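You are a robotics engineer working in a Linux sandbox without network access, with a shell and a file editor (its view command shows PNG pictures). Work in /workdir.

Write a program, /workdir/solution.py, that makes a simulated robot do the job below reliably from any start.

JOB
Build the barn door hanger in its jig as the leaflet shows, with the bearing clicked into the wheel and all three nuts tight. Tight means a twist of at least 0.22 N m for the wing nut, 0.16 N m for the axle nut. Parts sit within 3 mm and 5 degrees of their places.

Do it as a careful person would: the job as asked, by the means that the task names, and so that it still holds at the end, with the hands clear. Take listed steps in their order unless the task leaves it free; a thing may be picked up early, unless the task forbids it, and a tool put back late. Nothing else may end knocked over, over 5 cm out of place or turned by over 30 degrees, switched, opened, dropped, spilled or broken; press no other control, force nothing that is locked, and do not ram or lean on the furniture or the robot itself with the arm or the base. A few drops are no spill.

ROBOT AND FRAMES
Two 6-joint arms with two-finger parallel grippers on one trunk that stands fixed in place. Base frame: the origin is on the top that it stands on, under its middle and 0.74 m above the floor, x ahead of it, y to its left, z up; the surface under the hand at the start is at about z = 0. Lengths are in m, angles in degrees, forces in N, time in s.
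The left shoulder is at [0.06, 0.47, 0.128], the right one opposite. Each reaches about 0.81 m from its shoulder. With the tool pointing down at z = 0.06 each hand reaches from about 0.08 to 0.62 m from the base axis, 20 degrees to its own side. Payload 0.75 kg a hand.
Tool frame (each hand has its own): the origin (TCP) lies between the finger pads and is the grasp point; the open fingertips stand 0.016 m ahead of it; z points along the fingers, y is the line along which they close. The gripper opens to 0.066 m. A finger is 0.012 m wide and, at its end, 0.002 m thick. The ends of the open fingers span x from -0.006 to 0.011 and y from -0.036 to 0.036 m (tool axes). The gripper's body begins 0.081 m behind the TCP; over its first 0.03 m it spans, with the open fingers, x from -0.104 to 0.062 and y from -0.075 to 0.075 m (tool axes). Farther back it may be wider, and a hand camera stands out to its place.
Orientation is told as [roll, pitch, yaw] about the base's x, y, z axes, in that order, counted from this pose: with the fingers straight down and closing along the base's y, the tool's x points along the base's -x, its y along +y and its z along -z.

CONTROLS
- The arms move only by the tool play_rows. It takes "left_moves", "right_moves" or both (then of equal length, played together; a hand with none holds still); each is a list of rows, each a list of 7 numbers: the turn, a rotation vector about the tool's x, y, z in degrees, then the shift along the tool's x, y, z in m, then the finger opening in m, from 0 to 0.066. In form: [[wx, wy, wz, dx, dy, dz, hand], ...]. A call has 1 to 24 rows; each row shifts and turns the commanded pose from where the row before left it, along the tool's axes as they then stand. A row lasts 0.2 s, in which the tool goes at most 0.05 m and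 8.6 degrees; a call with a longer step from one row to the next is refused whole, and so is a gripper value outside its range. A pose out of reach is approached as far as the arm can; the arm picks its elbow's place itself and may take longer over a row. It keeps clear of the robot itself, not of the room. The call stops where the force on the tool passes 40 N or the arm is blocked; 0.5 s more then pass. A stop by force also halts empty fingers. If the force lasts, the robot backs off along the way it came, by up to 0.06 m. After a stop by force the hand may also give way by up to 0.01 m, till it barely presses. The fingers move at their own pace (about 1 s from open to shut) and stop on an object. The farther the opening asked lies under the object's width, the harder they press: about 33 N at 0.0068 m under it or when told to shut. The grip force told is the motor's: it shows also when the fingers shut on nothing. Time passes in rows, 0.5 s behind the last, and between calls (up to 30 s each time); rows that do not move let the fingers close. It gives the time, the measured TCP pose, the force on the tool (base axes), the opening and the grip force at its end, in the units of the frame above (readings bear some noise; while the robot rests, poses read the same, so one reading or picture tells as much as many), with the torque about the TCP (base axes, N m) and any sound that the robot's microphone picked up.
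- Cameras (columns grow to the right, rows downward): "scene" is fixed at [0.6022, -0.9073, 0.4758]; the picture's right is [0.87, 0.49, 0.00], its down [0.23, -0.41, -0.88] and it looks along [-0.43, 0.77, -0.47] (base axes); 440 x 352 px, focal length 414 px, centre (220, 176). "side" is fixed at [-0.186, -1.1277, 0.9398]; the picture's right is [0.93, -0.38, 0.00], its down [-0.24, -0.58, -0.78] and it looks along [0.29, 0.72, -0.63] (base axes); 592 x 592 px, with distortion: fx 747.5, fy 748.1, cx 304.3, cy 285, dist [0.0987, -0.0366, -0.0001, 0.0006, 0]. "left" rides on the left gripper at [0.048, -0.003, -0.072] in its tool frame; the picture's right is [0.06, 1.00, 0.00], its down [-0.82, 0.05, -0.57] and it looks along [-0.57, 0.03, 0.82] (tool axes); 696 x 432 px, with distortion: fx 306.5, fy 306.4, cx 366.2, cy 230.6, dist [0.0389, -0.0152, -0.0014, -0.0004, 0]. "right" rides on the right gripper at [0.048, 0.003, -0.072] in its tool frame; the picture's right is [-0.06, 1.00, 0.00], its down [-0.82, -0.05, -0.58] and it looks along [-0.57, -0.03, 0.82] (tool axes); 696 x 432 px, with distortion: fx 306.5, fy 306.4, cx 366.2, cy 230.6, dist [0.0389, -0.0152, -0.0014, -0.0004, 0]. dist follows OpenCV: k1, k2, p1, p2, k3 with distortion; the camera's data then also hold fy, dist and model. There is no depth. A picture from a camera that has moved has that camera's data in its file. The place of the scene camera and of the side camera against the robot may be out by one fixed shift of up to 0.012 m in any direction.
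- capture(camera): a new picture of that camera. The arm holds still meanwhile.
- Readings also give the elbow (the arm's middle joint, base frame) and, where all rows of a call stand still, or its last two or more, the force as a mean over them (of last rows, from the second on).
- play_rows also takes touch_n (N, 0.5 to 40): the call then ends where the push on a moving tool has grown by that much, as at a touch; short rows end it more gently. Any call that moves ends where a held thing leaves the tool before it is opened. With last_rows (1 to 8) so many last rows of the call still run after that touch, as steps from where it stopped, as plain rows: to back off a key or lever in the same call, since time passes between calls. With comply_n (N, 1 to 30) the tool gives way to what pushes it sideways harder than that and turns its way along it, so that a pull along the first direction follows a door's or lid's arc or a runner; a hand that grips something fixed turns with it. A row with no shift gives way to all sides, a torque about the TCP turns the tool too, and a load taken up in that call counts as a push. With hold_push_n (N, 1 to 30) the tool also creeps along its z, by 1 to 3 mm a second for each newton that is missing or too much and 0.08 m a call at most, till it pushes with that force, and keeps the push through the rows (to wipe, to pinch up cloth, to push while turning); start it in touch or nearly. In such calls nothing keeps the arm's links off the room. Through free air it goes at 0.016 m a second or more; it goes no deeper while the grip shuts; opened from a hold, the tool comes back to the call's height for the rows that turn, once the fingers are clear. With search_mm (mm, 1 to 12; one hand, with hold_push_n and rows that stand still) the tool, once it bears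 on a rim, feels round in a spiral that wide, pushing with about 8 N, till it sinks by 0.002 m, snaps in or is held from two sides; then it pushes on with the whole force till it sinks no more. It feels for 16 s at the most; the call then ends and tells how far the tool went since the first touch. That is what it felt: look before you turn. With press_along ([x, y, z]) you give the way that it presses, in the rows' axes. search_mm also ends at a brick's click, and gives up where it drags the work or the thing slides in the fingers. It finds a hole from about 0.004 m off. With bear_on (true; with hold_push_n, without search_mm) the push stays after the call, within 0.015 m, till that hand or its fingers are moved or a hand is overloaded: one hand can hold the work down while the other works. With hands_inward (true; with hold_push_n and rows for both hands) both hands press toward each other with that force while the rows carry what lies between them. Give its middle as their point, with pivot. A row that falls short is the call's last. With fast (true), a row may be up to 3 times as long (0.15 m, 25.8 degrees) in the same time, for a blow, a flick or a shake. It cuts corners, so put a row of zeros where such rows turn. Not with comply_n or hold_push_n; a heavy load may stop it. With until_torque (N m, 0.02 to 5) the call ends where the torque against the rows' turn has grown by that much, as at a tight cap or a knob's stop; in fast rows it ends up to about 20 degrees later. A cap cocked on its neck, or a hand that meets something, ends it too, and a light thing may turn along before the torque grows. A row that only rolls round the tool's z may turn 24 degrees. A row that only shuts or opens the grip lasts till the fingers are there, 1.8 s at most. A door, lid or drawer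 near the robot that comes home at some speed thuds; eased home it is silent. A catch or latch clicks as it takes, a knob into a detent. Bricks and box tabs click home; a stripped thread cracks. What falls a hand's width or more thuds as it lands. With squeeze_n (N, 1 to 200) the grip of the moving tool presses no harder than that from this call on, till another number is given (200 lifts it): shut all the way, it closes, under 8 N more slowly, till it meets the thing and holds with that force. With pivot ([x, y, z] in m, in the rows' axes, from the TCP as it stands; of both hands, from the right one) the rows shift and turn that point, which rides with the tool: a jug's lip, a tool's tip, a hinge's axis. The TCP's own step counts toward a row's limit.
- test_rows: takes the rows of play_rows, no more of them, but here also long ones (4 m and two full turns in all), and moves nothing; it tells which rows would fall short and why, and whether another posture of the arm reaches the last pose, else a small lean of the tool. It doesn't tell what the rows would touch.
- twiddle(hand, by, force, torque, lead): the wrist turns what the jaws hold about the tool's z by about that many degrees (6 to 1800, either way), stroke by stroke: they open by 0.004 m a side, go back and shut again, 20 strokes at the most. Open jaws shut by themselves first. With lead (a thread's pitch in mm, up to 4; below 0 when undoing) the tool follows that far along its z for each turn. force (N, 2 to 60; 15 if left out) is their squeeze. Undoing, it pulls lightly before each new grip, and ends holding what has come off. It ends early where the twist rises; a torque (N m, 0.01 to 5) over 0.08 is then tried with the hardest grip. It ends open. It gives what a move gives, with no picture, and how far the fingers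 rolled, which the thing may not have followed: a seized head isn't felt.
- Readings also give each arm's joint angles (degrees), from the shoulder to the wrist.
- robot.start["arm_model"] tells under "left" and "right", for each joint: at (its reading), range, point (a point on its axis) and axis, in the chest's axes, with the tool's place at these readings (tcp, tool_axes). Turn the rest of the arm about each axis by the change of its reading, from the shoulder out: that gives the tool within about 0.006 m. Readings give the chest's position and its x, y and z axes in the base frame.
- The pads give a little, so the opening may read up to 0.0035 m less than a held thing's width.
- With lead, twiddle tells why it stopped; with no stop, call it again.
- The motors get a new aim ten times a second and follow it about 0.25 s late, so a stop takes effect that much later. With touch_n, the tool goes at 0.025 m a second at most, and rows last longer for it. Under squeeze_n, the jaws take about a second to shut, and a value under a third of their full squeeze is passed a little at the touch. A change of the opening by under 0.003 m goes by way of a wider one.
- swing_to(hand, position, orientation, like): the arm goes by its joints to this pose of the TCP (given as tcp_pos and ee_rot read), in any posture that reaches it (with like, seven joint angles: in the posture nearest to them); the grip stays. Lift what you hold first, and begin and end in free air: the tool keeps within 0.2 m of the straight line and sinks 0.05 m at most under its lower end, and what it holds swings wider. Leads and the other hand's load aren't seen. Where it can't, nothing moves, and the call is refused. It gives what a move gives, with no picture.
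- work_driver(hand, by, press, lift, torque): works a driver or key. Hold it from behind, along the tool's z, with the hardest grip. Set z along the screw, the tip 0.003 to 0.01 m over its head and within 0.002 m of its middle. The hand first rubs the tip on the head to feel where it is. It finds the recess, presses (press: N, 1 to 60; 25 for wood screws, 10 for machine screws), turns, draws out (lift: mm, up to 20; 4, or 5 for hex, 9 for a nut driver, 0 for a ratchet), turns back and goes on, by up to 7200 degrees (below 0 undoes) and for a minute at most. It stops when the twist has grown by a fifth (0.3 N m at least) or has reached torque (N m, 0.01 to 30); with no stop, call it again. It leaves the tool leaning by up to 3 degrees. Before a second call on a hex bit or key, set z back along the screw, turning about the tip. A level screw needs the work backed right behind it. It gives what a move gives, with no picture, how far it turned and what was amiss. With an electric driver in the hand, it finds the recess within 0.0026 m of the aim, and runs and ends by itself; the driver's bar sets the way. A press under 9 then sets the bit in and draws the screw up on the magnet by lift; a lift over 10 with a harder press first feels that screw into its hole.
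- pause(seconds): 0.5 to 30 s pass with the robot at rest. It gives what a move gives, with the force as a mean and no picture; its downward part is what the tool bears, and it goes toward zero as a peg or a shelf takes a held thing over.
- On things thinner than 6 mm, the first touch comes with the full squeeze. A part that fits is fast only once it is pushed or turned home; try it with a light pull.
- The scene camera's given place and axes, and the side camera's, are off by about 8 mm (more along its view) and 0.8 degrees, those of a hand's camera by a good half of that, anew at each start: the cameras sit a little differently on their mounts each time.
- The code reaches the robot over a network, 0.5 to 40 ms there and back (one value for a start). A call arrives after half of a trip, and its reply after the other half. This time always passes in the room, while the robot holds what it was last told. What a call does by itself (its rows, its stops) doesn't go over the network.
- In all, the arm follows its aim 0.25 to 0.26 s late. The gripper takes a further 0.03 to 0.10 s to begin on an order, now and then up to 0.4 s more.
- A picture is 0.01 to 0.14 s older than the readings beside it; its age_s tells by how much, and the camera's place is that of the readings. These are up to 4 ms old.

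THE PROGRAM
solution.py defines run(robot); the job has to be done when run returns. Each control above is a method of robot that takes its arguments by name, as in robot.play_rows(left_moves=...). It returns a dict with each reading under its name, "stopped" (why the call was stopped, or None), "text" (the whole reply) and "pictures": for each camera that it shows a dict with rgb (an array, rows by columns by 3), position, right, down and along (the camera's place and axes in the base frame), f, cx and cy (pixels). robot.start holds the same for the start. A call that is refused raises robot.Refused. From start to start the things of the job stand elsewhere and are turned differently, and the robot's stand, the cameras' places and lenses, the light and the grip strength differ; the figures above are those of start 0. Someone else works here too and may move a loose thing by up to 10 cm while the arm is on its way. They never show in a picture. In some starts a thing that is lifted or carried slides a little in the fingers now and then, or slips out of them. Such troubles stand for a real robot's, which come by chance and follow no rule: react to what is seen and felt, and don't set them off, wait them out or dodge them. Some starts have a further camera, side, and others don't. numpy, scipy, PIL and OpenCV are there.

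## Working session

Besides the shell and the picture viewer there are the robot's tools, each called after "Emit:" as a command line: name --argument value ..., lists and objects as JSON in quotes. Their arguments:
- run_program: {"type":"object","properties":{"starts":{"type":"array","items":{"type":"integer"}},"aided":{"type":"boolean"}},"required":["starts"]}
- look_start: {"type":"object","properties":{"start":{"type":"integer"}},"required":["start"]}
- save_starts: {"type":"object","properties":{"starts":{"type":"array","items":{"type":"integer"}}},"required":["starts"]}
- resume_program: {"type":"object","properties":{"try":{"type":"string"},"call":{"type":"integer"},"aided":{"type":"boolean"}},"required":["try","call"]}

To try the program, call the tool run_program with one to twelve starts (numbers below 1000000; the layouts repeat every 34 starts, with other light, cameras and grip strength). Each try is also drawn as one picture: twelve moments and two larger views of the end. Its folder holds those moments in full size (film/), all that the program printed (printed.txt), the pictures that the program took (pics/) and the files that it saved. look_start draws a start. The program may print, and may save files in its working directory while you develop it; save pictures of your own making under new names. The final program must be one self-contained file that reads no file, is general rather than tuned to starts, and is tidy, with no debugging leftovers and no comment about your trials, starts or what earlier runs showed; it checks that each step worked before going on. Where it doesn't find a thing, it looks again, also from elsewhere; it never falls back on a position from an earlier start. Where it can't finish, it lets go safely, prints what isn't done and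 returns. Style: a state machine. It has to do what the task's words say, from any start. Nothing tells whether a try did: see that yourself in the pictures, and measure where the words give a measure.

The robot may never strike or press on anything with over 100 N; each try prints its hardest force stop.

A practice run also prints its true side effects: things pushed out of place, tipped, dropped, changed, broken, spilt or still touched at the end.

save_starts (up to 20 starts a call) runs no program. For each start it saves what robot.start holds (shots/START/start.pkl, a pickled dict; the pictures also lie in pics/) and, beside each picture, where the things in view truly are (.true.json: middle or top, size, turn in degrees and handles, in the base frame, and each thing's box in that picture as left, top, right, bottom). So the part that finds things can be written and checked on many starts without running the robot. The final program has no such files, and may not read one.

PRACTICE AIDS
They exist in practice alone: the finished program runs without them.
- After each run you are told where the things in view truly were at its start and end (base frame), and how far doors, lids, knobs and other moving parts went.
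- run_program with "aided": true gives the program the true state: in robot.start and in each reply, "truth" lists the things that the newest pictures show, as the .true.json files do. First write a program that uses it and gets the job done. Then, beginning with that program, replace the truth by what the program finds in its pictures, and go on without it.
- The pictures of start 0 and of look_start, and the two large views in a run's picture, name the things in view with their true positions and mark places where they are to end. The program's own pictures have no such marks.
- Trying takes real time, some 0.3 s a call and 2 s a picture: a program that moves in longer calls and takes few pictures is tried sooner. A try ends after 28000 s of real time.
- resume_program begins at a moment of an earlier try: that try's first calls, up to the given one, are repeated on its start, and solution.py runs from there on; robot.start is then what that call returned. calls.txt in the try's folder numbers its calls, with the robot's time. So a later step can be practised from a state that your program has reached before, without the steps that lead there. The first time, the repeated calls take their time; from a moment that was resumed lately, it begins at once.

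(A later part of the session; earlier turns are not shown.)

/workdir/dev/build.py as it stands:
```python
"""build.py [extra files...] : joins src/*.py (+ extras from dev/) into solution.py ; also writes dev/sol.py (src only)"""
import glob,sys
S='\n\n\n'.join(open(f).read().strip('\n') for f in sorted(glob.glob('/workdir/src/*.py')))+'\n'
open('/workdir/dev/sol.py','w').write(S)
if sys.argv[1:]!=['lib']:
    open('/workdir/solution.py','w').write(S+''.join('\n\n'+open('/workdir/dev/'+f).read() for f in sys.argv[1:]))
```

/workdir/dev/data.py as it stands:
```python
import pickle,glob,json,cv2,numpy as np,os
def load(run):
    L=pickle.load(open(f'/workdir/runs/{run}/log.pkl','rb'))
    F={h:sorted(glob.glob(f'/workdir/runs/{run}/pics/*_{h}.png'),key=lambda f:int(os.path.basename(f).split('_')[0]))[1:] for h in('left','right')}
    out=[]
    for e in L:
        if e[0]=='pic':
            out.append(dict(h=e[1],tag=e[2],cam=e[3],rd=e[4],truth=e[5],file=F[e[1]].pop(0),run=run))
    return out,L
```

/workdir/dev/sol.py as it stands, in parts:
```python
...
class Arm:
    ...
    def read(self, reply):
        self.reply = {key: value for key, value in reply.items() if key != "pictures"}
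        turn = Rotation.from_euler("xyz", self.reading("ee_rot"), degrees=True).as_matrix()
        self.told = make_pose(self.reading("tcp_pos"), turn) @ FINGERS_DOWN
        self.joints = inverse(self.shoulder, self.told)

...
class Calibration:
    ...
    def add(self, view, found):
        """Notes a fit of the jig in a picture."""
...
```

```bash
cd /workdir && cat src/70_job*
```

```text
# ----------------------------------------------------------------- the job

class State(Enum):
    SURVEY = auto()         # photograph the whole bench
    CALIBRATE = auto()      # find the jig and the arms' errors
    TAKE_STOCK = auto()     # find the loose parts in the survey
    CHOOSE = auto()         # choose a part, an arm and a grasp
    APPROACH = auto()       # look at the part from close by
    SEARCH = auto()         # look round for a part that is not where it was
    GRASP = auto()
    RELAY = auto()          # set the part down where it can be taken up better
    AIM = auto()            # measure the stud and the held part
    INSERT = auto()
    SCREW = auto()
    TIGHTEN = auto()
    RELEASE = auto()
    CHECK = auto()          # see whether the part has reached its seat
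    CLICK = auto()          # press the bearing home
    REGRIP = auto()         # take hold of a part that is on its stud
    RECOVER = auto()
    FINISH = auto()
    DONE = auto()


class Hopeless(Exception):
    """The job cannot be finished."""


class Job:
    """The state machine. Each state is a method of its name that returns the next state."""

    VISITS = {State.SURVEY: 4, State.APPROACH: 16, State.AIM: 10, State.CLICK: 4, State.REGRIP: 4, State.RECOVER: 12}

    def __init__(self, robot):
        self.robot = robot
        self.arms = [Arm(robot, side) for side in ("left", "right")]
        self.room = Room(self.arms)
        self.calibration = None
        self.views = []
        self.done = self.room.mounted
        self.visits = Counter()
        self.step = STEPS[0]    # the step whose part is being handled
        self.part = None        # the loose part in question
        self.plan = None        # the option being carried out
        self.hold = None        # the held part's pose in the tool's frame
        self.place = None       # where the part sits on top of its studs
        self.on_stud = False    # whether the hand is down at a stud
        self.turns, self.tight = 0.0, False
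        self.lost_at = None
        for arm in self.arms:
            picture = robot.start["pictures"][arm.side]
            arm.mount, _ = fit_mount(picture, inv(arm.told) @ camera_pose(picture), arm.opening)

    @property
    def to_do(self):
        return STEPS[len(self.done):]

    def run(self, state=State.SURVEY):
        while state is not State.DONE:
            try:
                self.visits[state] += 1
                if self.visits[state] > self.VISITS.get(state, np.inf):
                    raise Hopeless(f"too many tries to {state.name.lower()}")
                state = getattr(self, state.name.lower())()
            except (Trouble, self.robot.Refused) as trouble:
                print(f"{state.name.lower()}: {trouble}")
                state = State.RECOVER
            except Hopeless as reason:
                print(f"giving up at the {self.step.name}: {reason}")
                state = State.FINISH

    # Moving about

    def park(self, arm):
        polar = arm.polar(arm.pose)
        rest = arm.from_polar(-10 * DEG * arm.inward, 0.27, 0.32, np.clip(polar[3], -90 * DEG, 90 * DEG))
        if norm(rest[:3, 3] - arm.pose[:3, 3]) > 0.06:
            arm.follow(self.room.route(arm, rest))

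    def use(self, arm):
        """Gets the other arm out of this one's way."""
        if arm is not self.arm:
            self.park(self.arm)
            self.arm = arm

    def route(self, arm, goal):
        if self.hold is None:
            return self.room.route(arm, goal)
        kind = self.step.kind
        return self.room.route(arm, goal, kind.balls(self.hold), arm.pose[2, 3] - self.underside(), kind.radius)

    def first_allowed(self, options, poses_of=lambda option: [option.pose]):
        """The best option whose poses, and the way to them, are free of the robot itself."""
        for option in options[:12]:
            self.use(option.arm)
            first, *rest = poses_of(option)
            if option.arm.allows(self.route(option.arm, first) + rest):
                return option
        return None

    def travel(self, arm, goal):
        self.use(arm)
        arm.follow(self.route(arm, goal), 0.045 if self.hold is None else 0.03)
        if norm(arm.pose[:3, 3] - goal[:3, 3]) > 20 * MM:
            raise Trouble("the arm fell short of its goal")

    def look_at(self, target, distance, yaw, arms):
        """A picture of a point by whichever of the arms sees it best; None if none does."""
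        option = self.first_allowed(ranked(option for arm in arms
                                           for option in viewpoints(self.room, arm, target, distance, yaw(arm))))
        if option is None:
            return None
        option.arm.grip = OPEN
        self.travel(option.arm, option.pose)
        return self.arm.look()

    # Getting to know the bench

    def survey(self):
        def station(arm, heading):
            return arm.from_polar(heading * arm.inward, 0.29, 0.32, -90 * DEG * arm.inward, -15 * DEG * arm.inward)

        headings = (np.arange(9) * 18 - 10 + 6 * (self.visits[State.SURVEY] % 3 - 1)) * DEG
        for arm in self.arms:
            arm.grip = 0.0
            arm.follow([station(arm, arm.heading(arm.pose) * arm.inward), station(arm, headings[0])], 0.045)
        self.views = []
        for arm in self.arms:
            views = []
            for heading in headings[::-1]:
                arm.follow([station(arm, heading)], 0.045)
                views.append(arm.look())
            arm.bench = bench_colour(views)
            self.views += views
        return State.TAKE_STOCK if self.calibration else State.CALIBRATE

    def calibrate(self):
        view, self.room.jig = find_jig(self.views)
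        self.room.chart(self.views)
        calibration = Calibration(self.arms, self.room.jig)
        for arm in sorted(self.arms, key=lambda one: one is not view.arm):
            for distance, share, turn in ((0.26, 0, 90), (0.26, 0.5, -90), (0.18, 1, 0), (0.17, 1, 90)):
                jig = calibration.jig
                end = min((STUDS[0].x, STUDS[2].x), key=lambda x: arm.stretch(jig @ shift(x) @ FINGERS_DOWN))
                along = arm.heading(jig) + wrap(yaw_of(jig) - arm.heading(jig), np.pi)
                view = self.look_at(carry(jig, [share * end, 0, STRAP_TOP]), distance,
                                    lambda one: along + turn * DEG * one.inward, [arm])
                if view is not None:
                    self.sight_jig(calibration, view)
        if len(calibration.sightings) < 3:
            return State.SURVEY
        for view in self.views:
            view.arm.correct(view)
            if view.shows(view.project(carry(calibration.jig, JIG_EDGES[:, :3]))).mean() > 0.5:
                self.sight_jig(calibration, view)
        self.calibration = calibration
        return State.TAKE_STOCK

    def sight_jig(self, calibration, view):
        found = fit_jig(view, align_jig(view, calibration.jig, 70 * MM, 8 * DEG)[1])
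        if not calibration.sightings:
            found = fit_jig(view, right_way_round(view, found.pose))
        if found.support > 0.4:
            calibration.add(view, found)
            calibration.solve()
            self.room.jig = calibration.jig

    def take_stock(self):
        for view in self.views:
            view.arm.correct(view)
        self.room.chart(self.views)
        self.room.parts = find_parts(self.views, self.room, [step.kind for step in self.to_do])
        return State.CHOOSE

    # Fetching a part

    def choose(self):
        if not self.to_do:
            return State.FINISH
        in_the_way = [part for part in self.room.parts if not self.done and self.room.under_stile(part)][:1]
        self.step = next(step for step in self.to_do if not in_the_way or step.kind is in_the_way[0].kind)
        choices = [(self.first_allowed(picks(self.room, self.step, part),
                                       lambda option: [option.pose @ shift(z=-HOVER), option.pose]), part)
                   for part in in_the_way or self.room.parts if part.kind is self.step.kind]
        choices = [(option, part) for option, part in choices if option]
        if not choices:
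            self.park(self.arm)
            return State.SURVEY
        self.plan, self.part = min(choices, key=lambda choice: choice[0].cost)
        return State.APPROACH

    def approach(self):
        arm, part = self.plan.arm, self.part
        arm.grip = OPEN
        self.travel(arm, self.plan.pose @ shift(z=-HOVER))
        pose = find_close(arm.look(), part)
        if pose is None:
            self.room.parts.remove(part)
            self.room.phantoms.append(part)
            self.lost_at = part.pose[:3, 3]
            return State.SEARCH
        grasp = pose @ inv(part.pose) @ self.plan.pose
        part.pose = pose
        if (apart(grasp, self.plan.pose) > 12 * MM or abs(yaw_of(inv(grasp) @ self.plan.pose)) > 12 * DEG
                or not arm.allows([grasp])):
            return State.CHOOSE
        self.plan.pose = grasp
        return State.GRASP

    def search(self):
        wanted = [step.kind for step in self.to_do]
        for turn in (0, 90 * DEG, -90 * DEG):
            view = self.look_at(self.lost_at * [1, 1, 0], 0.34, lambda arm: arm.heading(make_pose(self.lost_at)) + turn,
                                self.arms)
            found = find_parts([view], self.room, wanted) if view else []
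            new = [part for part in found if part.kind is self.step.kind
                   and all(apart(part.pose, known.pose) > 15 * MM for known in self.room.parts)]
            if new:
                self.room.parts += new
                break
        return State.CHOOSE

    def grasp(self):
        arm, part, kind = self.arm, self.part, self.part.kind
        arm.grip = approach_opening(kind)
        arm.move(shift(z=kind.height - kind.tip + 10 * MM) @ self.plan.pose)
        if not arm.sink(self.plan.pose[:3, 3]):
            arm.ease()
            if arm.pose[2, 3] > self.plan.pose[2, 3] + 4 * MM:
                raise Trouble(f"the fingers met something on their way down to the {kind.name}")
        self.room.parts.remove(part)
        self.lost_at = part.pose[:3, 3]
        self.close_on(part.pose)
        arm.move(arm.pose @ shift(z=-HOVER), 0.02)
        self.measure_hold()
        return self.onward()

    def onward(self):
        return State.AIM if self.step is self.to_do[0] else State.RELAY

    def close_on(self, pose):
        arm, kind = self.arm, self.step.kind
        arm.set_grip(0)
        if not arm.holds(kind):
            raise Trouble(f"the fingers closed to {arm.opening / MM:.0f} mm, not on the {kind.name}")
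        self.hold = inv(arm.pose) @ pose
        self.hold[1, 3] = 0

    def measure_hold(self):
        """Finds how the part lies between the fingers; returns the picture with the part masked."""
        arm, kind = self.arm, self.step.kind
        view = arm.look()
        if not arm.holds(kind):
            raise Trouble(f"the {kind.name} has slipped")
        found = refine_held(view, kind, arm.pose, self.hold)
        if found.support > 0.3:
            self.hold = inv(arm.pose) @ found.pose
        view.hide_solid(carry(arm.pose @ self.hold, kind.solid()))
        return view

    def relay(self):
        arm, kind = self.arm, self.step.kind
        plan = self.first_allowed(relays(self.room, arm, self.step, self.hold),
                                  lambda option: [shift(z=25 * MM) @ option.pose, option.pose])
        if plan is None:
            raise Hopeless("there is no place to set it down")
        self.travel(arm, shift(z=25 * MM) @ plan.pose)
        if not arm.sink(plan.pose[:3, 3] - [0, 0, 3 * MM], load=3):
            arm.ease()
        self.room.parts.append(Part(kind, levelled(arm.pose @ self.hold, 0)))
        self.hold = None
        arm.set_grip(approach_opening(kind))
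        arm.rise(HOVER)
        return State.CHOOSE

    # Mounting it

    def aim(self):
        arm, step = self.arm, self.step

        def poses_of(option):
            rolled = [option.pose @ spin(roll) for roll in np.linspace(0, option.stroke, 1 + int(option.stroke * 1.5))]
            return [option.outlook] + rolled

        self.plan = self.first_allowed(mounts(self.room, arm, step, self.hold), poses_of)
        if self.plan is None or (self.plan.cost > RELAY_COST and not self.visits[State.RELAY]):
            return State.RELAY
        self.travel(arm, self.plan.outlook)
        jig = sight_studs(self.measure_hold(), self.room.jig, step, self.done)
        if jig is None:
            raise Trouble("the stud does not show")
        self.place = levelled(jig @ shift(step.x, 0, step.top), step.top)
        turn = 0 if step.kind is STILE else yaw_of(inv(self.place) @ self.plan.pose @ self.hold)
        self.plan.pose = self.place @ spin(turn) @ inv(self.hold)
        arm.move(shift(z=17 * MM) @ self.plan.pose)
        arm.move(shift(z=11 * MM) @ self.plan.pose)
        return State.INSERT

    def underside(self):
        return (self.arm.pose @ self.hold)[2, 3]

    def insert(self):
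        arm, step = self.arm, self.step
        arm.sink(self.plan.pose[:3, 3] - [0, 0, 5 * MM], gently=8 * MM)
        if self.underside() > step.top - 3.5 * MM:
            down = arm.pose[:3, :3].T @ [0, 0, -1]
            arm.play([arm.shift_row()] * 2, hold_push_n=8, search_mm=4, press_along=down.tolist())
        if self.underside() > step.top - 3.5 * MM or apart(arm.pose @ self.hold, self.place) > 6 * MM:
            arm.rise(step.top + 20 * MM - self.underside())
            return State.RELAY if self.visits[State.INSERT] % 3 == 0 else State.AIM
        self.on_stud, self.turns, self.tight = True, 0.0, False
        return self.lower()

    def lower(self):
        arm, step = self.arm, self.step
        goal = arm.pose[:3, 3] + [0, 0, step.let_go - self.underside()]
        if step.lead:
            if arm.push < 8:
                arm.sink(goal, stride=1.3 * MM, steer=0.3 * MM)
            return State.SCREW
        if not arm.sink(goal, stride=6 * MM, load=8, steer=0.4 * MM):
            arm.ease()
        return State.RELEASE

    def roll(self, angle, each=22.5 * DEG, **options):
        """Turns the held nut down its thread; tells whether its twist has stopped that."""
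        arm, count = self.arm, int(np.ceil(angle / each - 0.01))
        row = [0, 0, angle / count / DEG, 0, 0, self.step.lead * angle / count / (2 * np.pi), arm.grip]
        before = arm.joints[5]
        stopped = arm.play([row] * count, **options)
        self.turns += (arm.joints[5] - before) / TURN
        if stopped and "torque" not in stopped and "blocked" not in stopped:
            raise Trouble(stopped)
        return bool(stopped)

    def rolled(self):
        """How far the wrist has come from the outset of its stroke."""
        return self.arm.joints[5] - self.arm.joints_for(self.plan.pose)[5]

    def roll_back(self, underside, most=np.inf):
        """Lets go of the nut, rolls the wrist back and takes hold again at the nut's height."""
        arm, kind = self.arm, self.step.kind
        period = np.pi if kind is WING_NUT else 30 * DEG
        angle = min(most, int((self.rolled() + 5 * DEG) / period) * period)
        goal = np.r_[arm.pose[:2, 3], underside + kind.tip + 1 * MM + FINGERTIP]
        arm.grip = 2 * kind.radius + 10 * MM
        count = max(1, int(np.ceil(angle / (22.5 * DEG) - 0.01)))
        arm.play_through([arm.shift_row()] + [[0, 0, -angle / count / DEG, 0, 0, 0, arm.grip]] * count)
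        recentre = arm.shift_row(np.clip(goal - arm.pose[:3, 3], -5 * MM, 5 * MM) * [0.7, 0.7, 1])
        arm.grip = 0.0
        arm.play_through([recentre] + [arm.shift_row()] * 2)
        if not arm.holds(kind):
            raise Trouble(f"the fingers closed to {arm.opening / MM:.0f} mm, not on the {kind.name}")

    def screw(self):
        """Runs the nut down, stroke by stroke, till its twist rises on the seat."""
        arm, step = self.arm, self.step
        end = self.plan.stroke - (20 * DEG if step.kind is WING_NUT else 0)
        outset, first, before = arm.pose, self.underside(), self.turns
        for _ in range(int(10 * TURN / min(end, np.pi))):
            if self.roll(max(end - self.rolled(), 10 * DEG), until_torque=0.15) and self.turns > FEWEST_TURNS:
                return State.TIGHTEN
            if apart(arm.pose, outset) > 7 * MM or self.turns > before + 8:
                break
            if self.turns < before + 1.1 * end / TURN:
                arm.ease(3.5 * MM)
            self.roll_back(max(step.seat, first - step.lead * (self.turns - before)))
        raise Trouble(f"the {step.name} does not run down")

    def tighten(self):
        step, stroke = self.step, self.plan.stroke
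        for _ in range(3):
            if self.rolled() > stroke - 45 * DEG:
                self.roll_back(step.seat, np.pi)
            self.tight = self.roll(np.clip(stroke - self.rolled(), 10 * DEG, 60 * DEG), 3 * DEG, until_torque=step.twist)
            if self.tight:
                break
        return State.RELEASE

    def release(self):
        arm, step = self.arm, self.step
        self.hold = None
        arm.set_grip(min(OPEN, step.kind.width + 14 * MM))
        arm.rise(step.top + FINGERTIP + 14 * MM - arm.pose[2, 3])
        self.on_stud = False
        return State.CHECK

    def check(self):
        arm, step = self.arm, self.step
        self.plan = self.first_allowed(mounts(self.room, arm, step, self.upright_hold()))
        arm.grip = OPEN
        self.travel(arm, shift(z=12 * MM) @ arm.pose @ shift(20 * MM))
        view = arm.look()
        jig = sight_studs(view, self.room.jig, step, self.done + [step])
        jig = self.room.jig if jig is None else jig
        found = find_on_stud(view, jig, step)
        if found is None:
            self.lost_at = carry(jig, [step.x, 0, 0])
            return State.SEARCH
        height = (inv(jig) @ found.pose)[2, 3]
        self.part = Part(step.kind, levelled(found.pose, height))
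        high = height > step.seat + 4 * MM
        if step.kind is BEARING and "snap" not in arm.heard:
            stuck = height > step.seat + 9 * MM or (high and self.visits[State.CLICK] > self.visits[State.REGRIP])
            return State.REGRIP if stuck else State.CLICK
        if not self.tight if step.lead else high:
            return State.REGRIP
        print(f"{step.name}: done")
        self.done.append(step)
        self.visits.clear()
        self.room.phantoms.clear()
        return State.CHOOSE

    def upright_hold(self):
        """How the part would lie in the fingers if the hand, turned as it is, took it upright."""
        part = Part(self.step.kind, self.room.jig)
        turn = np.pi * round(wrap(yaw_of(self.arm.pose @ FINGERS_DOWN) - yaw_of(part.pose)) / np.pi)
        return inv(grasp_pose(part, turn, 0)) @ part.pose

    def come_over_stud(self, tool):
        over = shift(z=self.step.top + FINGERTIP + 8 * MM - tool[2, 3]) @ tool
        self.travel(self.arm, shift(z=8 * MM) @ over)
        self.arm.move(over)
        self.on_stud = True

    def click(self):
        """Presses the bearing down with both fingertips, one on each side of the axle."""
        arm, step = self.arm, self.step
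        tool = (make_pose(self.part.pose[:3, 3] * [1, 1, 0], self.plan.pose[:3, :3])
                @ shift(-3.5 * MM, 0, -step.seat - step.kind.height - FINGERTIP))
        arm.grip = 24 * MM
        self.come_over_stud(tool)
        arm.sink(tool[:3, 3] + [0, 0, 9 * MM])
        arm.sink(tool[:3, 3] - [0, 0, 5 * MM], stride=1.5 * MM, load=4 + 6 * self.visits[State.CLICK], steer=0.3 * MM)
        arm.rise(step.top + FINGERTIP + 14 * MM - arm.pose[2, 3])
        self.on_stud = False
        return State.CHECK

    def regrip(self):
        arm, step, part = self.arm, self.step, self.part
        turn = yaw_of(inv(part.pose) @ self.plan.pose @ FINGERS_DOWN)
        if step.kind in (STILE, WING_NUT):
            turn = np.pi * np.floor(turn / np.pi + 0.1)
        tool = grasp_pose(part, turn, 0)
        arm.grip = approach_opening(step.kind)
        self.come_over_stud(tool)
        if not arm.sink(tool[:3, 3]):
            arm.ease()
        self.close_on(part.pose)
        return self.lower()

    # When things go wrong, and the end

    def recover(self):
        arm, kind = self.arm, self.step.kind
        arm.play([arm.shift_row()])
        if self.on_stud:
            return State.RELEASE
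        if self.hold is not None and arm.holds(kind):
            arm.rise(20 * MM)
            return self.onward()
        lost = self.hold is not None or self.part not in self.room.parts
        self.hold, self.lost_at = None, arm.pose[:3, 3]
        arm.set_grip(max(arm.grip, min(OPEN, arm.opening + 12 * MM)))
        arm.rise(min(HOVER, 0.11 - arm.pose[2, 3]))
        if not self.calibration:
            return State.SURVEY
        return State.SEARCH if lost else State.CHOOSE

    def finish(self):
        try:
            if self.hold is not None and not self.on_stud:
                self.relay()
            elif self.on_stud:
                self.release()
            self.park(self.arm)
        except (Trouble, Hopeless, self.robot.Refused) as trouble:
            print(f"finish: {trouble}")
        missing = [step.name for step in self.to_do]
        print("not done: " + ", ".join(missing) if missing else "the hanger is built")
        return State.DONE


def run(robot):
    Job(robot).run()
```

```bash
cd /workdir && sed -i 's/\bLOOKS\b/TAKEN/g' dev/g.py && python3 - <<'E'
import ast,glob
def names(src):
    out=set()
    for n in ast.parse(src).body:
        if isinstance(n,(ast.FunctionDef,ast.ClassDef)): out.add(n.name)
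        elif isinstance(n,ast.Assign):
            for t in n.targets:
                for x in ast.walk(t):
                    if isinstance(x,ast.Name) and isinstance(x.ctx,ast.Store): out.add(x.id)
    return out
S=set().union(*[names(open(f).read()) for f in glob.glob('src/*.py')])
for f in ('h.py','g.py'): print(f,names(open('dev/'+f).read())&S)
E
cat dev/lg.sh dev/sm.sh dev/t7.py; cut -c1-220 runs/024_start109/log.txt | sed -n 1,140p
```

```text
h.py {'run'}
g.py {'fit'}
#!/bin/bash
# lg.sh run from to : raw log between call numbers
awk -v a=$2 -v b=$3 '$1>=a && $1<=b' /workdir/runs/$1/log.txt | sed 's/  */ /g; s/; the commanded pose is now the measured one//; s/, .press_along.: [^]]*]//' | cut -c1-${4:-200}
#!/bin/bash
awk -v a=${2:-0} -v b=${3:-99999} '$1>=a && $1<=b' /workdir/runs/$1/log.txt | grep " # " | grep -v "fit fit_jig" | sed 's/  */ /g; s/\(fit [a-z_]*\) sup \([0-9.]*\) n.*/\1 \2/; s/fit //; s/refine_held/held/; s/sight_studs/ss/; s/ stroke 0//' | cut -c1-150 | grep -v "${4:-TRUE}" | awk '/STATE/{printf "\n%s %s ",$1,$4;next}{$1="";$2="";printf "%s;",$0}' | sed 's/  */ /g' | cut -c1-420; echo
from off import *
run=sys.argv[1];n=int(run.split('start')[1]);side=sys.argv[2];lo,hi=map(int,sys.argv[3:5])
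M=pickle.load(open(f'/workdir/runs/{run}/moves.pkl','rb'))
a=Arm(Fake(n),side);C=a.told.copy()
for N,name,k,rd,stop in M:
    rows=k.get(side+'_moves')
    if rows is None: continue
    for r in rows: C=C@from_step(np.r_[r[3:6],np.array(r[:3])*DEG])
    a.read(rd)
    d=wrap(inverse(a.shoulder,C)-a.joints)/DEG
    if lo<=N<=hi and (len(rows)>2 or stop): print(N,len(rows),d,(C[:3,3]-a.told[:3,3])*1e3,(stop or '')[-70:], [x for x in k if 'moves' not in x])
    if stop and 'measured' in stop: C=a.told.copy()
0 # STATE SURVEY door stile cpu 1
1 4s l survey 14 | 344.1 517.9 319.9 | 0.3 15.1 -80.1 |F 2 -0 -1 |T -0.01 |g 0.0 24  
2 8s r survey 19 | 348.8 -520.9 318.8 | -0.2 15.0 79.9 |F 1 0 2 |T -0.14 |g 0.0 25  
3 12s l survey 19 | -143.2 261.0 313.2 | -1.6 15.6 135.6 |F 7 3 -5 |T 0.04 |g 0.0 23  
4 13s l look<look<survey 1 | -143.4 260.9 313.3 | -1.5 15.6 135.6 |F 5 4 -7 |T 0.03 |g 0.0 23  
6 14s l survey 3 | -66.9 206.2 320.6 | 0.7 15.0 153.9 |F -4 -3 1 |T 0.08 |g 0.0 23  
7 15s l look<look<survey 1 | -67.1 206.9 320.9 | 0.6 14.9 153.9 |F -1 -0 -2 |T 0.07 |g 0.0 23  
9 16s l survey 3 | 20.2 183.9 318.2 | -0.3 15.1 171.8 |F -2 -8 5 |T -0.07 |g 0.0 24  
10 17s l look<look<survey 1 | 20.3 184.0 318.1 | -0.3 15.1 171.8 |F -2 -7 4 |T -0.12 |g 0.0 23  
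12 18s l survey 3 | 107.0 183.1 324.8 | 0.0 15.3 -169.9 |F 1 3 -6 |T -0.11 |g 0.0 23  
13 19s l look<look<survey 1 | 107.1 183.2 325.3 | 0.0 15.3 -169.9 |F 0 3 -6 |T -0.11 |g 0.0 23  
15 20s l survey 3 | 195.8 217.5 323.5 | 1.1 14.5 -151.7 |F 2 -6 5 |T 0.14 |g 0.0 24  
16 21s l look<look<survey 1 | 195.7 217.4 322.9 | 1.1 14.4 -151.8 |F 2 -7 4 |T 0.13 |g 0.0 23  
18 22s l survey 3 | 269.2 269.8 324.3 | 0.3 14.8 -133.6 |F -4 4 -5 |T 0.06 |g 0.0 23  
19 23s l look<look<survey 1 | 269.3 269.8 324.5 | 0.3 14.8 -133.7 |F -4 5 -6 |T 0.02 |g 0.0 24  
21 24s l survey 3 | 323.8 341.8 316.9 | -0.3 15.2 -115.7 |F 2 -3 5 |T 0.05 |g 0.0 23  
22 25s l look<look<survey 1 | 323.8 341.7 316.8 | -0.3 15.2 -115.7 |F 3 -2 4 |T 0.08 |g 0.0 24  
24 26s l survey 3 | 344.8 426.4 321.6 | 0.4 14.3 -98.4 |F 6 -4 5 |T 0.08 |g 0.0 23  
25 27s l look<look<survey 1 | 344.8 426.6 321.5 | 0.4 14.3 -98.4 |F 6 -3 4 |T 0.07 |g 0.0 23  
27 28s l survey 3 | 344.6 525.0 320.3 | 0.4 14.8 -80.0 |F 1 -0 4 |T 0.13 |g 0.0 23  
28 29s l look<look<survey 1 | 344.5 526.3 319.8 | 0.4 14.8 -79.8 |F 1 -1 3 |T 0.15 |g 0.0 23  
30 33s r survey 19 | -136.5 -267.8 314.8 | 1.6 16.0 -135.6 |F 3 -3 -2 |T -0.07 |g 0.0 24  
31 34s r look<look<survey 1 | -136.6 -267.8 314.8 | 1.6 16.0 -135.6 |F 3 -3 -2 |T -0.09 |g 0.0 24  
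33 35s r survey 3 | -68.1 -204.7 320.5 | 0.0 15.1 -153.7 |F 4 -7 -6 |T -0.16 |g 0.0 24  
34 36s r look<look<survey 1 | -68.2 -204.6 320.7 | 0.0 15.0 -153.7 |F 4 -6 -6 |T -0.15 |g 0.0 25  
36 37s r survey 3 | 19.9 -181.6 321.4 | -0.4 15.0 -172.0 |F -2 7 6 |T 0.04 |g 0.0 25  
37 38s r look<look<survey 1 | 19.8 -181.7 321.3 | -0.4 14.9 -172.0 |F -2 7 5 |T 0.07 |g 0.0 25  
39 39s r survey 3 | 107.5 -182.0 316.2 | 0.3 15.2 170.1 |F 0 8 5 |T 0.11 |g 0.0 25  
40 40s r look<look<survey 1 | 107.5 -182.1 316.1 | 0.3 15.2 170.1 |F -0 8 5 |T 0.12 |g 0.0 25  
42 41s r survey 3 | 197.6 -214.0 326.9 | -0.7 14.6 152.0 |F 0 0 -5 |T -0.06 |g 0.0 25  
43 42s r look<look<survey 1 | 197.6 -214.0 327.1 | -0.7 14.5 152.0 |F -1 0 -5 |T -0.08 |g 0.0 25  
45 43s r survey 3 | 268.9 -266.6 317.2 | 0.4 15.1 133.9 |F 5 6 6 |T -0.01 |g 0.0 25  
46 44s r look<look<survey 1 | 268.9 -266.7 317.1 | 0.3 15.1 133.9 |F 4 8 6 |T -0.05 |g 0.0 25  
48 45s r survey 3 | 319.2 -347.8 326.7 | -1.1 14.7 115.6 |F 3 2 -2 |T -0.06 |g 0.0 25  
49 46s r look<look<survey 1 | 319.1 -347.8 326.9 | -1.1 14.6 115.8 |F 0 2 -3 |T -0.08 |g 0.0 25  
51 47s r survey 3 | 346.1 -427.9 315.7 | 0.4 14.8 98.1 |F 1 0 5 |T 0.08 |g 0.0 25  
52 48s r look<look<survey 1 | 346.1 -428.0 315.5 | 0.4 14.8 98.1 |F 0 1 4 |T 0.06 |g 0.0 24  
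54 49s r survey 3 | 348.0 -521.5 320.5 | 0.0 14.7 79.8 |F -7 1 -6 |T -0.07 |g 0.0 24  
55 50s r look<look<survey 1 | 348.1 -521.5 320.6 | -0.1 14.7 79.8 |F -8 1 -7 |T -0.12 |g 0.0 25  
56 # STATE CALIBRATE door stile cpu 1
57 allows<first_allowed<look_at test_rows every row is in reach
58 58s r travel<look_at<calibrate 24 | 271.6 -287.0 239.3 | 3.9 3.4 176.8 |F 5 4 4 |T -0.11 |g 65.9 0  
59 61s r travel<look_at<calibrate 12 | 175.9 -222.6 199.8 | 0.8 0.0 -136.8 |F 2 4 3 |T -0.09 |g 65.9 0  
60 62s r look<look<look_at 1 | 175.8 -222.7 199.7 | 0.8 0.0 -136.8 |F 2 5 2 |T -0.07 |g 65.9 0  
61 # fit fit_jig sup 0.70 n 482 [-0.01  0.01  0.03  0.05  0.03 -0.01]
61 # fit fit_jig sup 0.70 n 482 [-0.01 -0.01  0.01  0.01  0.03 -0.02]
62 allows<first_allowed<look_at test_rows every row is in reach
63 67s r travel<look_at<calibrate 24 | 168.1 -288.1 198.2 | -2.1 2.7 52.0 |F 2 6 3 |T 0.11 |g 65.9 0  
64 68s r travel<look_at<calibrate 2 | 167.0 -292.0 198.2 | -2.5 2.6 44.4 |F 3 4 2 |T 0.11 |g 65.9 0  
65 69s r look<look<look_at 1 | 167.0 -292.0 198.2 | -2.5 2.6 44.4 |F 3 4 2 |T 0.06 |g 65.9 0  
66 # fit fit_jig sup 0.72 n 491 [-0.01 -0.03  0.07 -0.04  0.07  0.01]
67 allows<first_allowed<look_at test_rows every row is in reach
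68 73s r travel<look_at<calibrate 16 | 228.3 -300.1 123.0 | 3.5 1.8 134.8 |F -0 2 3 |T -0.04 |g 65.9 0  
69 74s r look<look<look_at 1 | 228.2 -300.1 122.9 | 3.6 1.8 134.8 |F -0 2 4 |T -0.03 |g 65.9 0  
70 # fit fit_jig sup 0.71 n 500 [-0.31 -0.   -0.23  0.06  0.06  0.  ]
71 allows<first_allowed<look_at test_rows every row is in reach
72 77s r travel<look_at<calibrate 10 | 220.6 -294.8 113.5 | 3.3 -2.1 -165.8 |F 2 0 3 |T -0.09 |g 65.9 0  
73 78s r look<look<look_at 1 | 220.5 -294.8 113.4 | 3.3 -2.1 -165.8 |F 1 1 3 |T -0.14 |g 65.9 0  
74 # fit fit_jig sup 0.84 n 244 [-0.02  0.01  0.02 -0.01  0.01 -0.01]
75 83s r park<use<first_allowed 24 | 316.7 -488.0 296.3 | 3.5 0.7 91.7 |F -5 1 -6 |T 0.14 |g 65.9 0  
76 85s r park<use<first_allowed 4 | 316.0 -516.6 319.8 | 3.6 0.9 78.4 |F -6 1 -6 |T 0.16 |g 65.9 0  
77 allows<first_allowed<look_at test_rows every row is in reach
78 90s l travel<look_at<calibrate 24 | 198.0 -100.1 161.7 | 17.9 -11.1 -133.6 |F -3 15 -3 |T -0.08 |g 65.9 0  
79 91s l travel<look_at<calibrate 3 | 155.2 -125.7 153.8 | 18.1 -12.9 -136.5 |F -2 9 -0 |T 0.05 |g 65.9 0  
80 92s l look<look<look_at 1 | 155.5 -126.2 154.0 | 18.3 -13.0 -136.5 |F -1 6 0 |T -0.05 |g 65.9 0  
81 # fit fit_jig sup 0.67 n 431 [-0.08  0.01  0.    0.01 -0.09  0.05]
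82 allows<first_allowed<look_at test_rows every row is in reach
83 98s l travel<look_at<calibrate 24 | 99.2 -111.2 156.4 | -17.2 5.1 25.1 |F 1 -2 -4 |T -0.10 |g 65.9 0  
84 99s l travel<look_at<calibrate 4 | 92.0 -110.0 162.8 | -14.5 11.2 45.4 |F 1 -12 0 |T -0.11 |g 65.9 0  
84 # EXC Trouble('the arm fell short of its goal')
84 # STATE RECOVER door stile cpu 6
85 100s l recover 1 | 91.9 -110.0 163.0 | -14.5 11.2 45.3 |F -0 -11 -1 |T -0.08 |g 65.9 0  
86 101s l set_grip<recover 2 | 91.9 -109.9 163.2 | -14.5 11.2 45.3 |F 0 -10 0 |T -0.11 |g 65.9 0  
86 # STATE SURVEY door stile cpu 6
87 106s l survey 24 | 67.3 88.1 297.5 | 10.8 -2.9 -101.9 |F -0 -10 5 |T 0.02 |g 0.0 24  
88 112s l survey 24 | 327.1 483.9 339.4 | 0.4 13.4 -83.4 |F 4 -1 1 |T 0.05 |g 0.0 23  
89 113s r survey 4 | 338.1 -494.5 322.5 | 2.2 16.7 84.0 |F -8 -1 -7 |T 0.06 |g 0.0 24  
90 117s l survey 19 | -149.8 286.7 308.9 | -6.5 16.1 131.1 |F 5 3 -5 |T 0.02 |g 0.0 23  
91 118s l look<look<survey 1 | -150.2 286.6 308.9 | -6.4 16.1 131.1 |F 4 1 -3 |T 0.06 |g 0.0 24  
93 119s l survey 3 | -86.9 235.1 326.3 | -2.3 14.9 150.1 |F 0 -1 -4 |T -0.10 |g 0.0 23  
94 120s l look<look<survey 1 | -86.9 235.2 326.5 | -2.2 14.8 150.2 |F -2 -1 -2 |T -0.09 |g 0.0 23  
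96 121s l survey 3 | -6.3 200.0 322.0 | -3.3 15.5 167.9 |F -1 -2 1 |T 0.01 |g 0.0 23  
97 122s l look<look<survey 1 | -6.2 200.0 321.9 | -3.3 15.5 167.9 |F -2 -4 3 |T -0.09 |g 0.0 23  
99 123s l survey 3 | 79.1 194.2 330.4 | -1.4 14.8 -173.7 |F -1 -6 4 |T -0.01 |g 0.0 23  
100 124s l look<look<survey 1 | 79.3 194.3 330.4 | -1.4 14.8 -173.7 |F -2 -6 4 |T 0.00 |g 0.0 23  
102 125s l survey 3 | 161.2 213.8 318.9 | -3.8 15.3 -156.2 |F 1 -4 6 |T -0.04 |g 0.0 23  
103 126s l look<look<survey 1 | 161.2 213.9 318.7 | -3.8 15.2 -156.2 |F 1 -4 4 |T -0.04 |g 0.0 24  
105 127s l survey 3 | 241.0 261.8 324.2 | -2.8 15.0 -137.6 |F 1 -2 -2 |T 0.11 |g 0.0 23  
106 128s l look<look<survey 1 | 241.0 261.8 324.3 | -2.7 15.0 -137.6 |F 1 -1 -2 |T 0.08 |g 0.0 23  
108 129s l survey 3 | 296.3 323.8 324.5 | -3.0 14.6 -119.9 |F -0 -1 -1 |T 0.18 |g 0.0 23  
109 130s l look<look<survey 1 | 296.3 323.8 324.6 | -3.0 14.6 -120.1 |F -2 -0 -3 |T 0.11 |g 0.0 23  
111 131s l survey 3 | 328.0 404.0 324.9 | -2.7 14.9 -101.6 |F 4 -2 3 |T 0.08 |g 0.0 24  
112 132s l look<look<survey 1 | 328.2 404.6 324.9 | -2.7 14.9 -101.5 |F 3 -3 1 |T 0.05 |g 0.0 23  
114 133s l survey 3 | 335.8 492.7 320.7 | -3.5 14.7 -84.3 |F 1 -0 3 |T 0.15 |g 0.0 23  
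115 134s l look<look<survey 1 | 335.8 492.6 320.6 | -3.6 14.7 -84.3 |F 2 -1 2 |T 0.20 |g 0.0 24  
117 138s r survey 19 | -152.1 -289.9 311.8 | 3.4 17.3 -131.9 |F 2 -1 1 |T -0.12 |g 0.0 24  
118 139s r look<look<survey 1 | -152.1 -289.9 311.8 | 3.4 17.3 -131.9 |F 3 -0 -3 |T 0.03 |g 0.0 24  
120 140s r survey 3 | -92.1 -230.7 325.6 | 1.9 16.7 -149.0 |F 3 -4 -6 |T -0.10 |g 0.0 24  
121 141s r look<look<survey 1 | -92.0 -230.6 325.7 | 1.9 16.7 -149.0 |F 3 -3 -4 |T -0.10 |g 0.0 24  
123 142s r survey 3 | -6.4 -201.1 328.2 | 1.7 16.4 -167.5 |F -3 6 5 |T -0.05 |g 0.0 24  
124 143s r look<look<survey 1 | -6.3 -201.4 327.8 | 1.8 16.4 -167.5 |F -4 7 5 |T -0.07 |g 0.0 24  
126 144s r survey 3 | 79.6 -189.3 321.6 | 2.2 16.5 174.8 |F -1 1 4 |T -0.02 |g 0.0 24  
127 145s r look<look<survey 1 | 79.4 -188.9 320.5 | 2.2 16.5 174.8 |F -1 1 3 |T 0.11 |g 0.0 24  
129 146s r survey 3 | 165.3 -210.6 321.0 | 2.3 16.5 156.6 |F 1 8 6 |T 0.10 |g 0.0 24  
130 147s r look<look<survey 1 | 165.3 -210.7 320.9 | 2.4 16.5 156.6 |F 1 8 6 |T 0.08 |g 0.0 24  
132 148s r survey 3 | 239.4 -254.1 324.4 | 1.5 16.3 138.5 |F 3 5 3 |T 0.10 |g 0.0 24  
133 148s r look<look<survey 1 | 239.4 -254.2 324.4 | 1.5 16.3 138.5 |F 1 6 2 |T 0.11 |g 0.0 24  
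135 150s r survey 3 | 298.5 -324.0 318.1 | 3.4 16.5 120.8 |F 4 4 6 |T -0.05 |g 0.0 24  
136 150s r look<look<survey 1 | 298.5 -324.0 317.6 | 3.5 16.5 120.8 |F 4 5 5 |T -0.04 |g 0.0 23  
138 152s r survey 3 | 328.5 -402.4 325.4 | 1.2 16.1 102.5 |F 0 1 -3 |T 0.08 |g 0.0 24  
139 152s r look<look<survey 1 | 328.5 -402.6 325.6 | 1.2 16.1 102.4 |F 0 1 -3 |T -0.01 |g 0.0 24  
141 154s r survey 3 | 339.5 -489.6 321.8 | 2.8 16.3 84.8 |F -7 -0 -7 |T -0.05 |g 0.0 24  
142 154s r look<look<survey 1 | 339.6 -489.8 322.0 | 2.7 16.3 84.9 |F -7 0 -6 |T -0.04 |g 0.0 24  
143 # STATE CALIBRATE door stile cpu 6
144 allows<first_allowed<look_at test_rows every row is in reach
145 162s r travel<look_at<calibrate 24 | 249.9 -255.6 233.2 | 6.8 1.6 -174.6 |F 1 0 3 |T -0.10 |g 65.5 0  
146 165s r travel<look_at<calibrate 10 | 164.6 -201.5 196.3 | 3.3 -2.7 -135.4 |F 0 2 3 |T -0.09 |g 65.5 0  
147 166s r look<look<look_at 1 | 164.6 -201.6 196.2 | 3.3 -2.7 -135.4 |F 1 2 4 |T -0.09 |g 65.5 0  
148 # fit fit_jig sup 0.72 n 484 [-0.01  0.05  0.08  0.08  0.03 -0.01]
148 # fit fit_jig sup 0.72 n 484 [-0.01  0.05  0.09  0.06  0.02  0.  ]
149 allows<first_allowed<look_at test_rows every row is in reach
150 171s r travel<look_at<calibrate 24 | 168.6 -247.6 196.6 | 2.8 3.5 134.9 |F 2 5 1 |T 0.09 |g 65.5 0  
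151 177s r travel<look_at<calibrate 24 | 166.4 -292.5 198.6 | -2.8 2.7 44.4 |F 2 5 2 |T 0.08 |g 65.5 0  
152 178s r look<look<look_at 1 | 166.3 -292.6 198.5 | -2.8 2.7 44.4 |F 2 5 2 |T 0.13 |g 65.5 0  
153 # fit fit_jig sup 0.74 n 489 [-0.01 -0.02  0.06  0.01  0.07  0.02]
154 allows<first_allowed<look_at test_rows every row is in reach
155 182s r travel<look_at<calibrate 16 | 226.6 -301.1 121.3 | 3.8 1.6 134.5 |F -1 -1 2 |T -0.07 |g 65.5 0  
156 182s r look<look<look_at 1 | 226.7 -301.2 121.2 | 3.8 1.6 134.4 |F -1 1 2 |T -0.13 |g 65.5 0  
157 # fit fit_jig sup 0.71 n 501 [-0.09 -0.01 -0.04  0.04  0.    0.01]
158 allows<first_allowed<look_at test_rows every row is in reach
159 185s r travel<look_at<calibrate 10 | 220.6 -294.3 112.5 | 3.3 -2.2 -165.8 |F -1 -2 2 |T -0.06 |g 65.5 0  
160 186s r look<look<look_at 1 | 220.6 -294.3 112.4 | 3.3 -2.2 -165.8 |F 0 -1 2 |T -0.09 |g 65.5 0  
161 # fit fit_jig sup 0.81 n 242 [-0.01  0.01  0.06  0.02  0.03 -0.  ]
162 192s r park<use<first_allowed 24 | 316.9 -488.8 293.6 | 3.7 0.8 91.7 |F -6 1 -6 |T 0.07 |g 65.5 0  
163 193s r park<use<first_allowed 4 | 314.4 -519.3 317.9 | 3.5 0.9 78.2 |F -5 1 -5 |T 0.12 |g 65.5 0  
164 allows<first_allowed<look_at test_rows every row is in reach
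165 198s l travel<look_at<calibrate 24 | 174.7 -114.1 160.0 | 17.8 -11.5 -135.1 |F -3 14 -2 |T -0.11 |g 65.7 0  
166 200s l travel<look_at<calibrate 2 | 153.2 -126.6 155.0 | 18.1 -12.8 -136.5 |F -3 17 -3 |T 0.08 |g 65.7 0  
167 200s l look<look<look_at 1 | 153.2 -126.7 155.0 | 18.1 -12.8 -136.5 |F -4 15 -4 |T 0.09 |g 65.7 0  
168 # fit fit_jig sup 0.66 n 441 [-0.05  0.03  0.06  0.02 -0.03  0.02]
```

```bash
cd /workdir && cat dev/off.py; python3 - <<'E'
import pickle
M=pickle.load(open('/workdir/runs/024_start109/moves.pkl','rb'))
for N,name,k,rd,stop in M:
    if N in(78,79,83,84,87,88): print(N,{a:b for a,b in rd.items() if not a.startswith(('right','chest'))})
E
ls runs/024_start109; sed -n 76,90p runs/024_start109/calls.txt
```

```text
"""offline helpers"""
import sys,pickle,glob,json,os,time
sys.path.insert(0,'/workdir/dev')
os.system('python3 /workdir/dev/build.py lib')
from sol import *
import data
np.set_printoptions(precision=2,suppress=True,linewidth=170)
class Fake:
    def __init__(s,n): s.start=pickle.load(open(f'/workdir/shots/{n}/start.pkl','rb'))
def arms_for(n):
    R=Fake(n);A={}
    for h in('left','right'):
        a=A[h]=Arm(R,h);p=R.start['pictures'][h]
        a.mount,_=fit_mount(p,inv(a.told)@camera_pose(p),a.opening)
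    return A
def view_of(a,p):
    a.read(p['rd']);v=View(dict(p['cam'],rgb=cv2.imread(p['file'])[...,::-1]),a.pose@a.mount);hide_fingers(v,a.pose,a.opening);v.arm=a;v.joints=a.joints;return v
def draw(v,*items,sc=1):
    im=v.rgb[...,::-1].copy();im[v.free==0]=im[v.free==0]*[1,.7,.7]+[30,0,0]
    im=cv2.resize(im,None,fx=sc,fy=sc,interpolation=cv2.INTER_CUBIC)
    for o,f in items:
        for u,s,k in zip(v.project(carry(f.pose,o[:,:3])),f.shown,f.found):
            if s: cv2.circle(im,tuple(np.int32(((u+.5)*sc-.5)*16)),16 if sc<2 else 16,(0,255,0) if k else (0,0,255),-1,shift=4)
    return im
def sheet(ims,nc,sc=1,name='/workdir/dev/m.png'):
    H=max(i.shape[0] for i in ims);W=max(i.shape[1] for i in ims);M=np.zeros((-(-len(ims)//nc)*H,nc*W,3),np.uint8)
    for k,i in enumerate(ims): M[k//nc*H:k//nc*H+i.shape[0],k%nc*W:k%nc*W+i.shape[1]]=i
    cv2.imwrite(name,cv2.resize(M,None,fx=sc,fy=sc,interpolation=cv2.INTER_AREA if sc<=1 else cv2.INTER_CUBIC))
def plot(series,title='',W=420,H=260):
    im=np.full((H,W,3),255,np.uint8);S=[np.asarray(y,float) for y in series];lo=min(y.min() for y in S);hi=max(y.max() for y in S)+1e-9
    cols=[(0,0,0),(0,0,255),(0,160,0),(255,0,0),(200,0,200),(0,160,200),(150,150,0)]
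    for y,c in zip(S,cols):
        P=np.int32(np.c_[np.linspace(10,W-10,len(y)),H-10-(y-lo)/(hi-lo)*(H-30)]);cv2.polylines(im,[P],False,c,1,cv2.LINE_AA)
        for p in P: cv2.circle(im,tuple(int(x) for x in p),2,c,-1)
    cv2.putText(im,f'{title} [{lo:.2f},{hi:.2f}]',(3,13),0,.45,(0,0,0),1);cv2.rectangle(im,(0,0),(W-1,H-1),(200,200,200));return im
def pics(run):
    P=pickle.load(open(f'/workdir/runs/{run}/pics.pkl','rb'));F={}
    for h in('left','right','side','scene'):
        F[h]=sorted(glob.glob(f'/workdir/runs/{run}/pics/*_{h}.png'),key=lambda f:int(os.path.basename(f).split('_')[0]));F[h]=F[h][len(F[h])-sum(p[1]==h for p in P):]
    return {n:dict(h=h,cam=c,rd=rd,file=F[h].pop(0)) for n,h,c,rd in P}
class A_: pass
def looks(run,state=None,step=None):
    L=pickle.load(open(f'/workdir/runs/{run}/looks.pkl','rb'));P=pics(run);B={}
    for l in L:
        if l['bench'] is not None: B[l['side']]=l['bench']
    if state!='survey calibrate' and run<'024':
        for a in survey_of(run)[0].arms: B[a.side]=a.bench
    for l in L:
        if (state and l['state'] not in state.split()) or (step is not None and l['step'] not in np.atleast_1d(step)): continue
        p=P[l['n']];v=View(dict(p['cam'],rgb=cv2.imread(p['file'])[...,::-1]),l['pose']);hide_fingers(v,l['tool'],l['opening'])
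        v.arm=A_();v.arm.bench=B.get(l['side']);v.arm.side=l['side'];v.arm.mount=l['mount'];v.joints=l['joints'];l['run']=run
        yield l,v
def runs(*pats): return [f.split('/')[-2] for p in pats for f in sorted(glob.glob(f'/workdir/runs/{p}*/looks.pkl'))]
def crop(v,pt,half,*fits,size=300,text=''):
    c=v.project(np.array([pt]))[0];r=half/v.pixel_size(np.array(pt));sc=size/2/r
    M=np.array([[sc,0,size/2-c[0]*sc],[0,sc,size/2-c[1]*sc]]);im=cv2.warpAffine(np.ascontiguousarray(v.rgb[...,::-1]),M,(size,size),flags=cv2.INTER_CUBIC)
    for f in fits:
        for u,s,k in zip(v.project(carry(f.pose,f.outline[:,:3])),f.shown,f.found):
            if s: cv2.circle(im,tuple(int(x) for x in (M@[*u,1])*16),18,(0,255,0) if k else (0,0,255),-1,shift=4)
    cv2.putText(im,text,(2,12),0,.42,(255,255,0),1);return im
import sol as _sol
class _U(pickle.Unpickler):
    def find_class(s,m,n):
        if n=='kind_named': return lambda nm:[k for k in KINDS if k.name==nm][0]
        if n=='step_no': return lambda i:STEPS[i]
        return getattr(_sol,n) if not m.startswith(('numpy','collections','builtins','copyreg')) and hasattr(_sol,n) else A_ if n=='Spy' else super().find_class(m,n)
def ck(run,n): return _U(open(f'/workdir/runs/{run}/ck/{n}.pkl','rb')).load()
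def states(run): return [(int(l.split()[0]),l.split()[3]) for l in open(f'/workdir/runs/{run}/log.txt') if '# STATE' in l]
def true_parts(job,T):
    tp=lambda t:shift(*t['centre'][:2],t['foot_top_z'][0])@spin(t['yaw']*DEG)
    G=job.room.jig@inv(levelled(tp(T['hanger strap'][0]),0))
    return [Part(k,levelled(G@tp(t),RIDGE_TOP if k is WASHER else 0)) for k in KINDS for t in T.get(k.name,[])]
def survey_of(run):
    job,T,_=ck(run,[n for n,s in states(run) if s=='CHOOSE'][0]);A={a.side:a for a in job.arms};V=[]
    for l,v in looks(run,'survey calibrate'):
        if l['n']<120: v.arm=A[l['side']];v.arm.correct(v);v.state=l['state'];V.append(v)
    for a in job.arms: a.bench=bench_colour([v for v in V if v.arm is a and v.state=='survey'])
    return job,T,V
78 {'stopped': None, 'clock': 90.1, 'left_tcp_pos': [0.198, -0.1001, 0.1617], 'left_ee_rot': [17.9, -11.1, -133.6], 'left_contact_force': [-3.4, 14.6, -2.6], 'left_wrist_torque': [-0.03, -0.09, -0.08], 'left_opening': 0.0659, 'left_finger_force': 0.1, 'left_joint angles': [76.7, 33.4, 0.0, 56.0, -1.0, 69.6, -55.0], 'left_elbow': [0.1099, 0.2612, 0.346], "left joints allow a turn about the tool's z of": [120.0, -230.0]}
79 {'stopped': None, 'clock': 91.2, 'left_tcp_pos': [0.1552, -0.1257, 0.1538], 'left_ee_rot': [18.1, -12.9, -136.5], 'left_contact_force': [-1.5, 9.2, -0.2], 'left_wrist_torque': [0.18, 0.03, 0.05], 'left_opening': 0.0659, 'left_finger_force': 0.1, 'left_joint angles': [80.9, 37.0, 0.0, 51.6, -0.1, 69.3, -53.5], 'left_elbow': [0.0959, 0.245, 0.3319], "left joints allow a turn about the tool's z of": [120.0, -220.0]}
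83 {'stopped': None, 'clock': 97.8, 'left_tcp_pos': [0.0992, -0.1112, 0.1564], 'left_ee_rot': [-17.2, 5.1, 25.1], 'left_contact_force': [0.6, -1.7, -4.4], 'left_wrist_torque': [-0.13, -0.01, -0.1], 'left_opening': 0.0659, 'left_finger_force': 0.0, 'left_joint angles': [86.7, 35.2, 0.0, 53.3, -1.8, 73.6, 112.8], 'left_elbow': [0.0731, 0.2491, 0.3391], "left joints allow a turn about the tool's z of": [280.0, -60.0]}
84 {'stopped': None, 'clock': 99.2, 'left_tcp_pos': [0.092, -0.11, 0.1628], 'left_ee_rot': [-14.5, 11.2, 45.4], 'left_contact_force': [1.4, -11.8, 0.3], 'left_wrist_torque': [-0.1, -0.1, -0.11], 'left_opening': 0.0659, 'left_finger_force': 0.2, 'left_joint angles': [87.5, 34.4, 0.0, 53.5, -1.9, 73.9, 134.4], 'left_elbow': [0.07, 0.2508, 0.3419], "left joints allow a turn about the tool's z of": [310.0, -40.0]}
87 {'stopped': None, 'clock': 106.2, 'left_tcp_pos': [0.0673, 0.0881, 0.2975], 'left_ee_rot': [10.8, -2.9, -101.9], 'left_contact_force': [-0.5, -10.2, 5.4], 'left_wrist_torque': [-0.12, 0.12, 0.02], 'left_opening': 0.0, 'left_finger_force': 23.7, 'left_joint angles': [94.3, 2.7, 0.0, 74.1, -10.4, 98.8, -9.4], 'left_elbow': [0.0539, 0.3971, 0.425], "left joints allow a turn about the tool's z of": [160.0, -180.0]}
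88 {'stopped': None, 'clock': 111.6, 'left_tcp_pos': [0.3271, 0.4839, 0.3394], 'left_ee_rot': [0.4, 13.4, -83.4], 'left_contact_force': [4.1, -1.0, 1.0], 'left_wrist_torque': [0.07, -0.07, 0.05], 'left_opening': 0.0, 'left_finger_force': 23.3, 'left_joint angles': [6.8, -13.1, 0.0, 83.6, -14.2, 111.6, -81.7], 'left_elbow': [0.05, 0.4711, 0.4339], "left joints allow a turn about the tool's z of": [90.0, -250.0]}
calls.txt
ck
film
film.png
log.txt
looks.pkl
moves.pkl
ov
pics
pics.pkl
printed.txt
solution.py
76 84.6 s play_rows
77 84.7 s test_rows
78 90.1 s play_rows
79 91.2 s play_rows
80 92.0 s play_rows
81 92.0 s capture
82 92.3 s test_rows
83 97.8 s play_rows
84 99.2 s play_rows
85 100.0 s play_rows
86 100.9 s play_rows
87 106.2 s play_rows
88 111.6 s play_rows
89 113.0 s play_rows
90 117.3 s play_rows
```

Emit:
save_starts --starts '[109]'

```text
shots/109: start.pkl, pics/000_scene.true.json, pics/000_right.true.json, pics/000_left.true.json, pics/000_side.true.json
```

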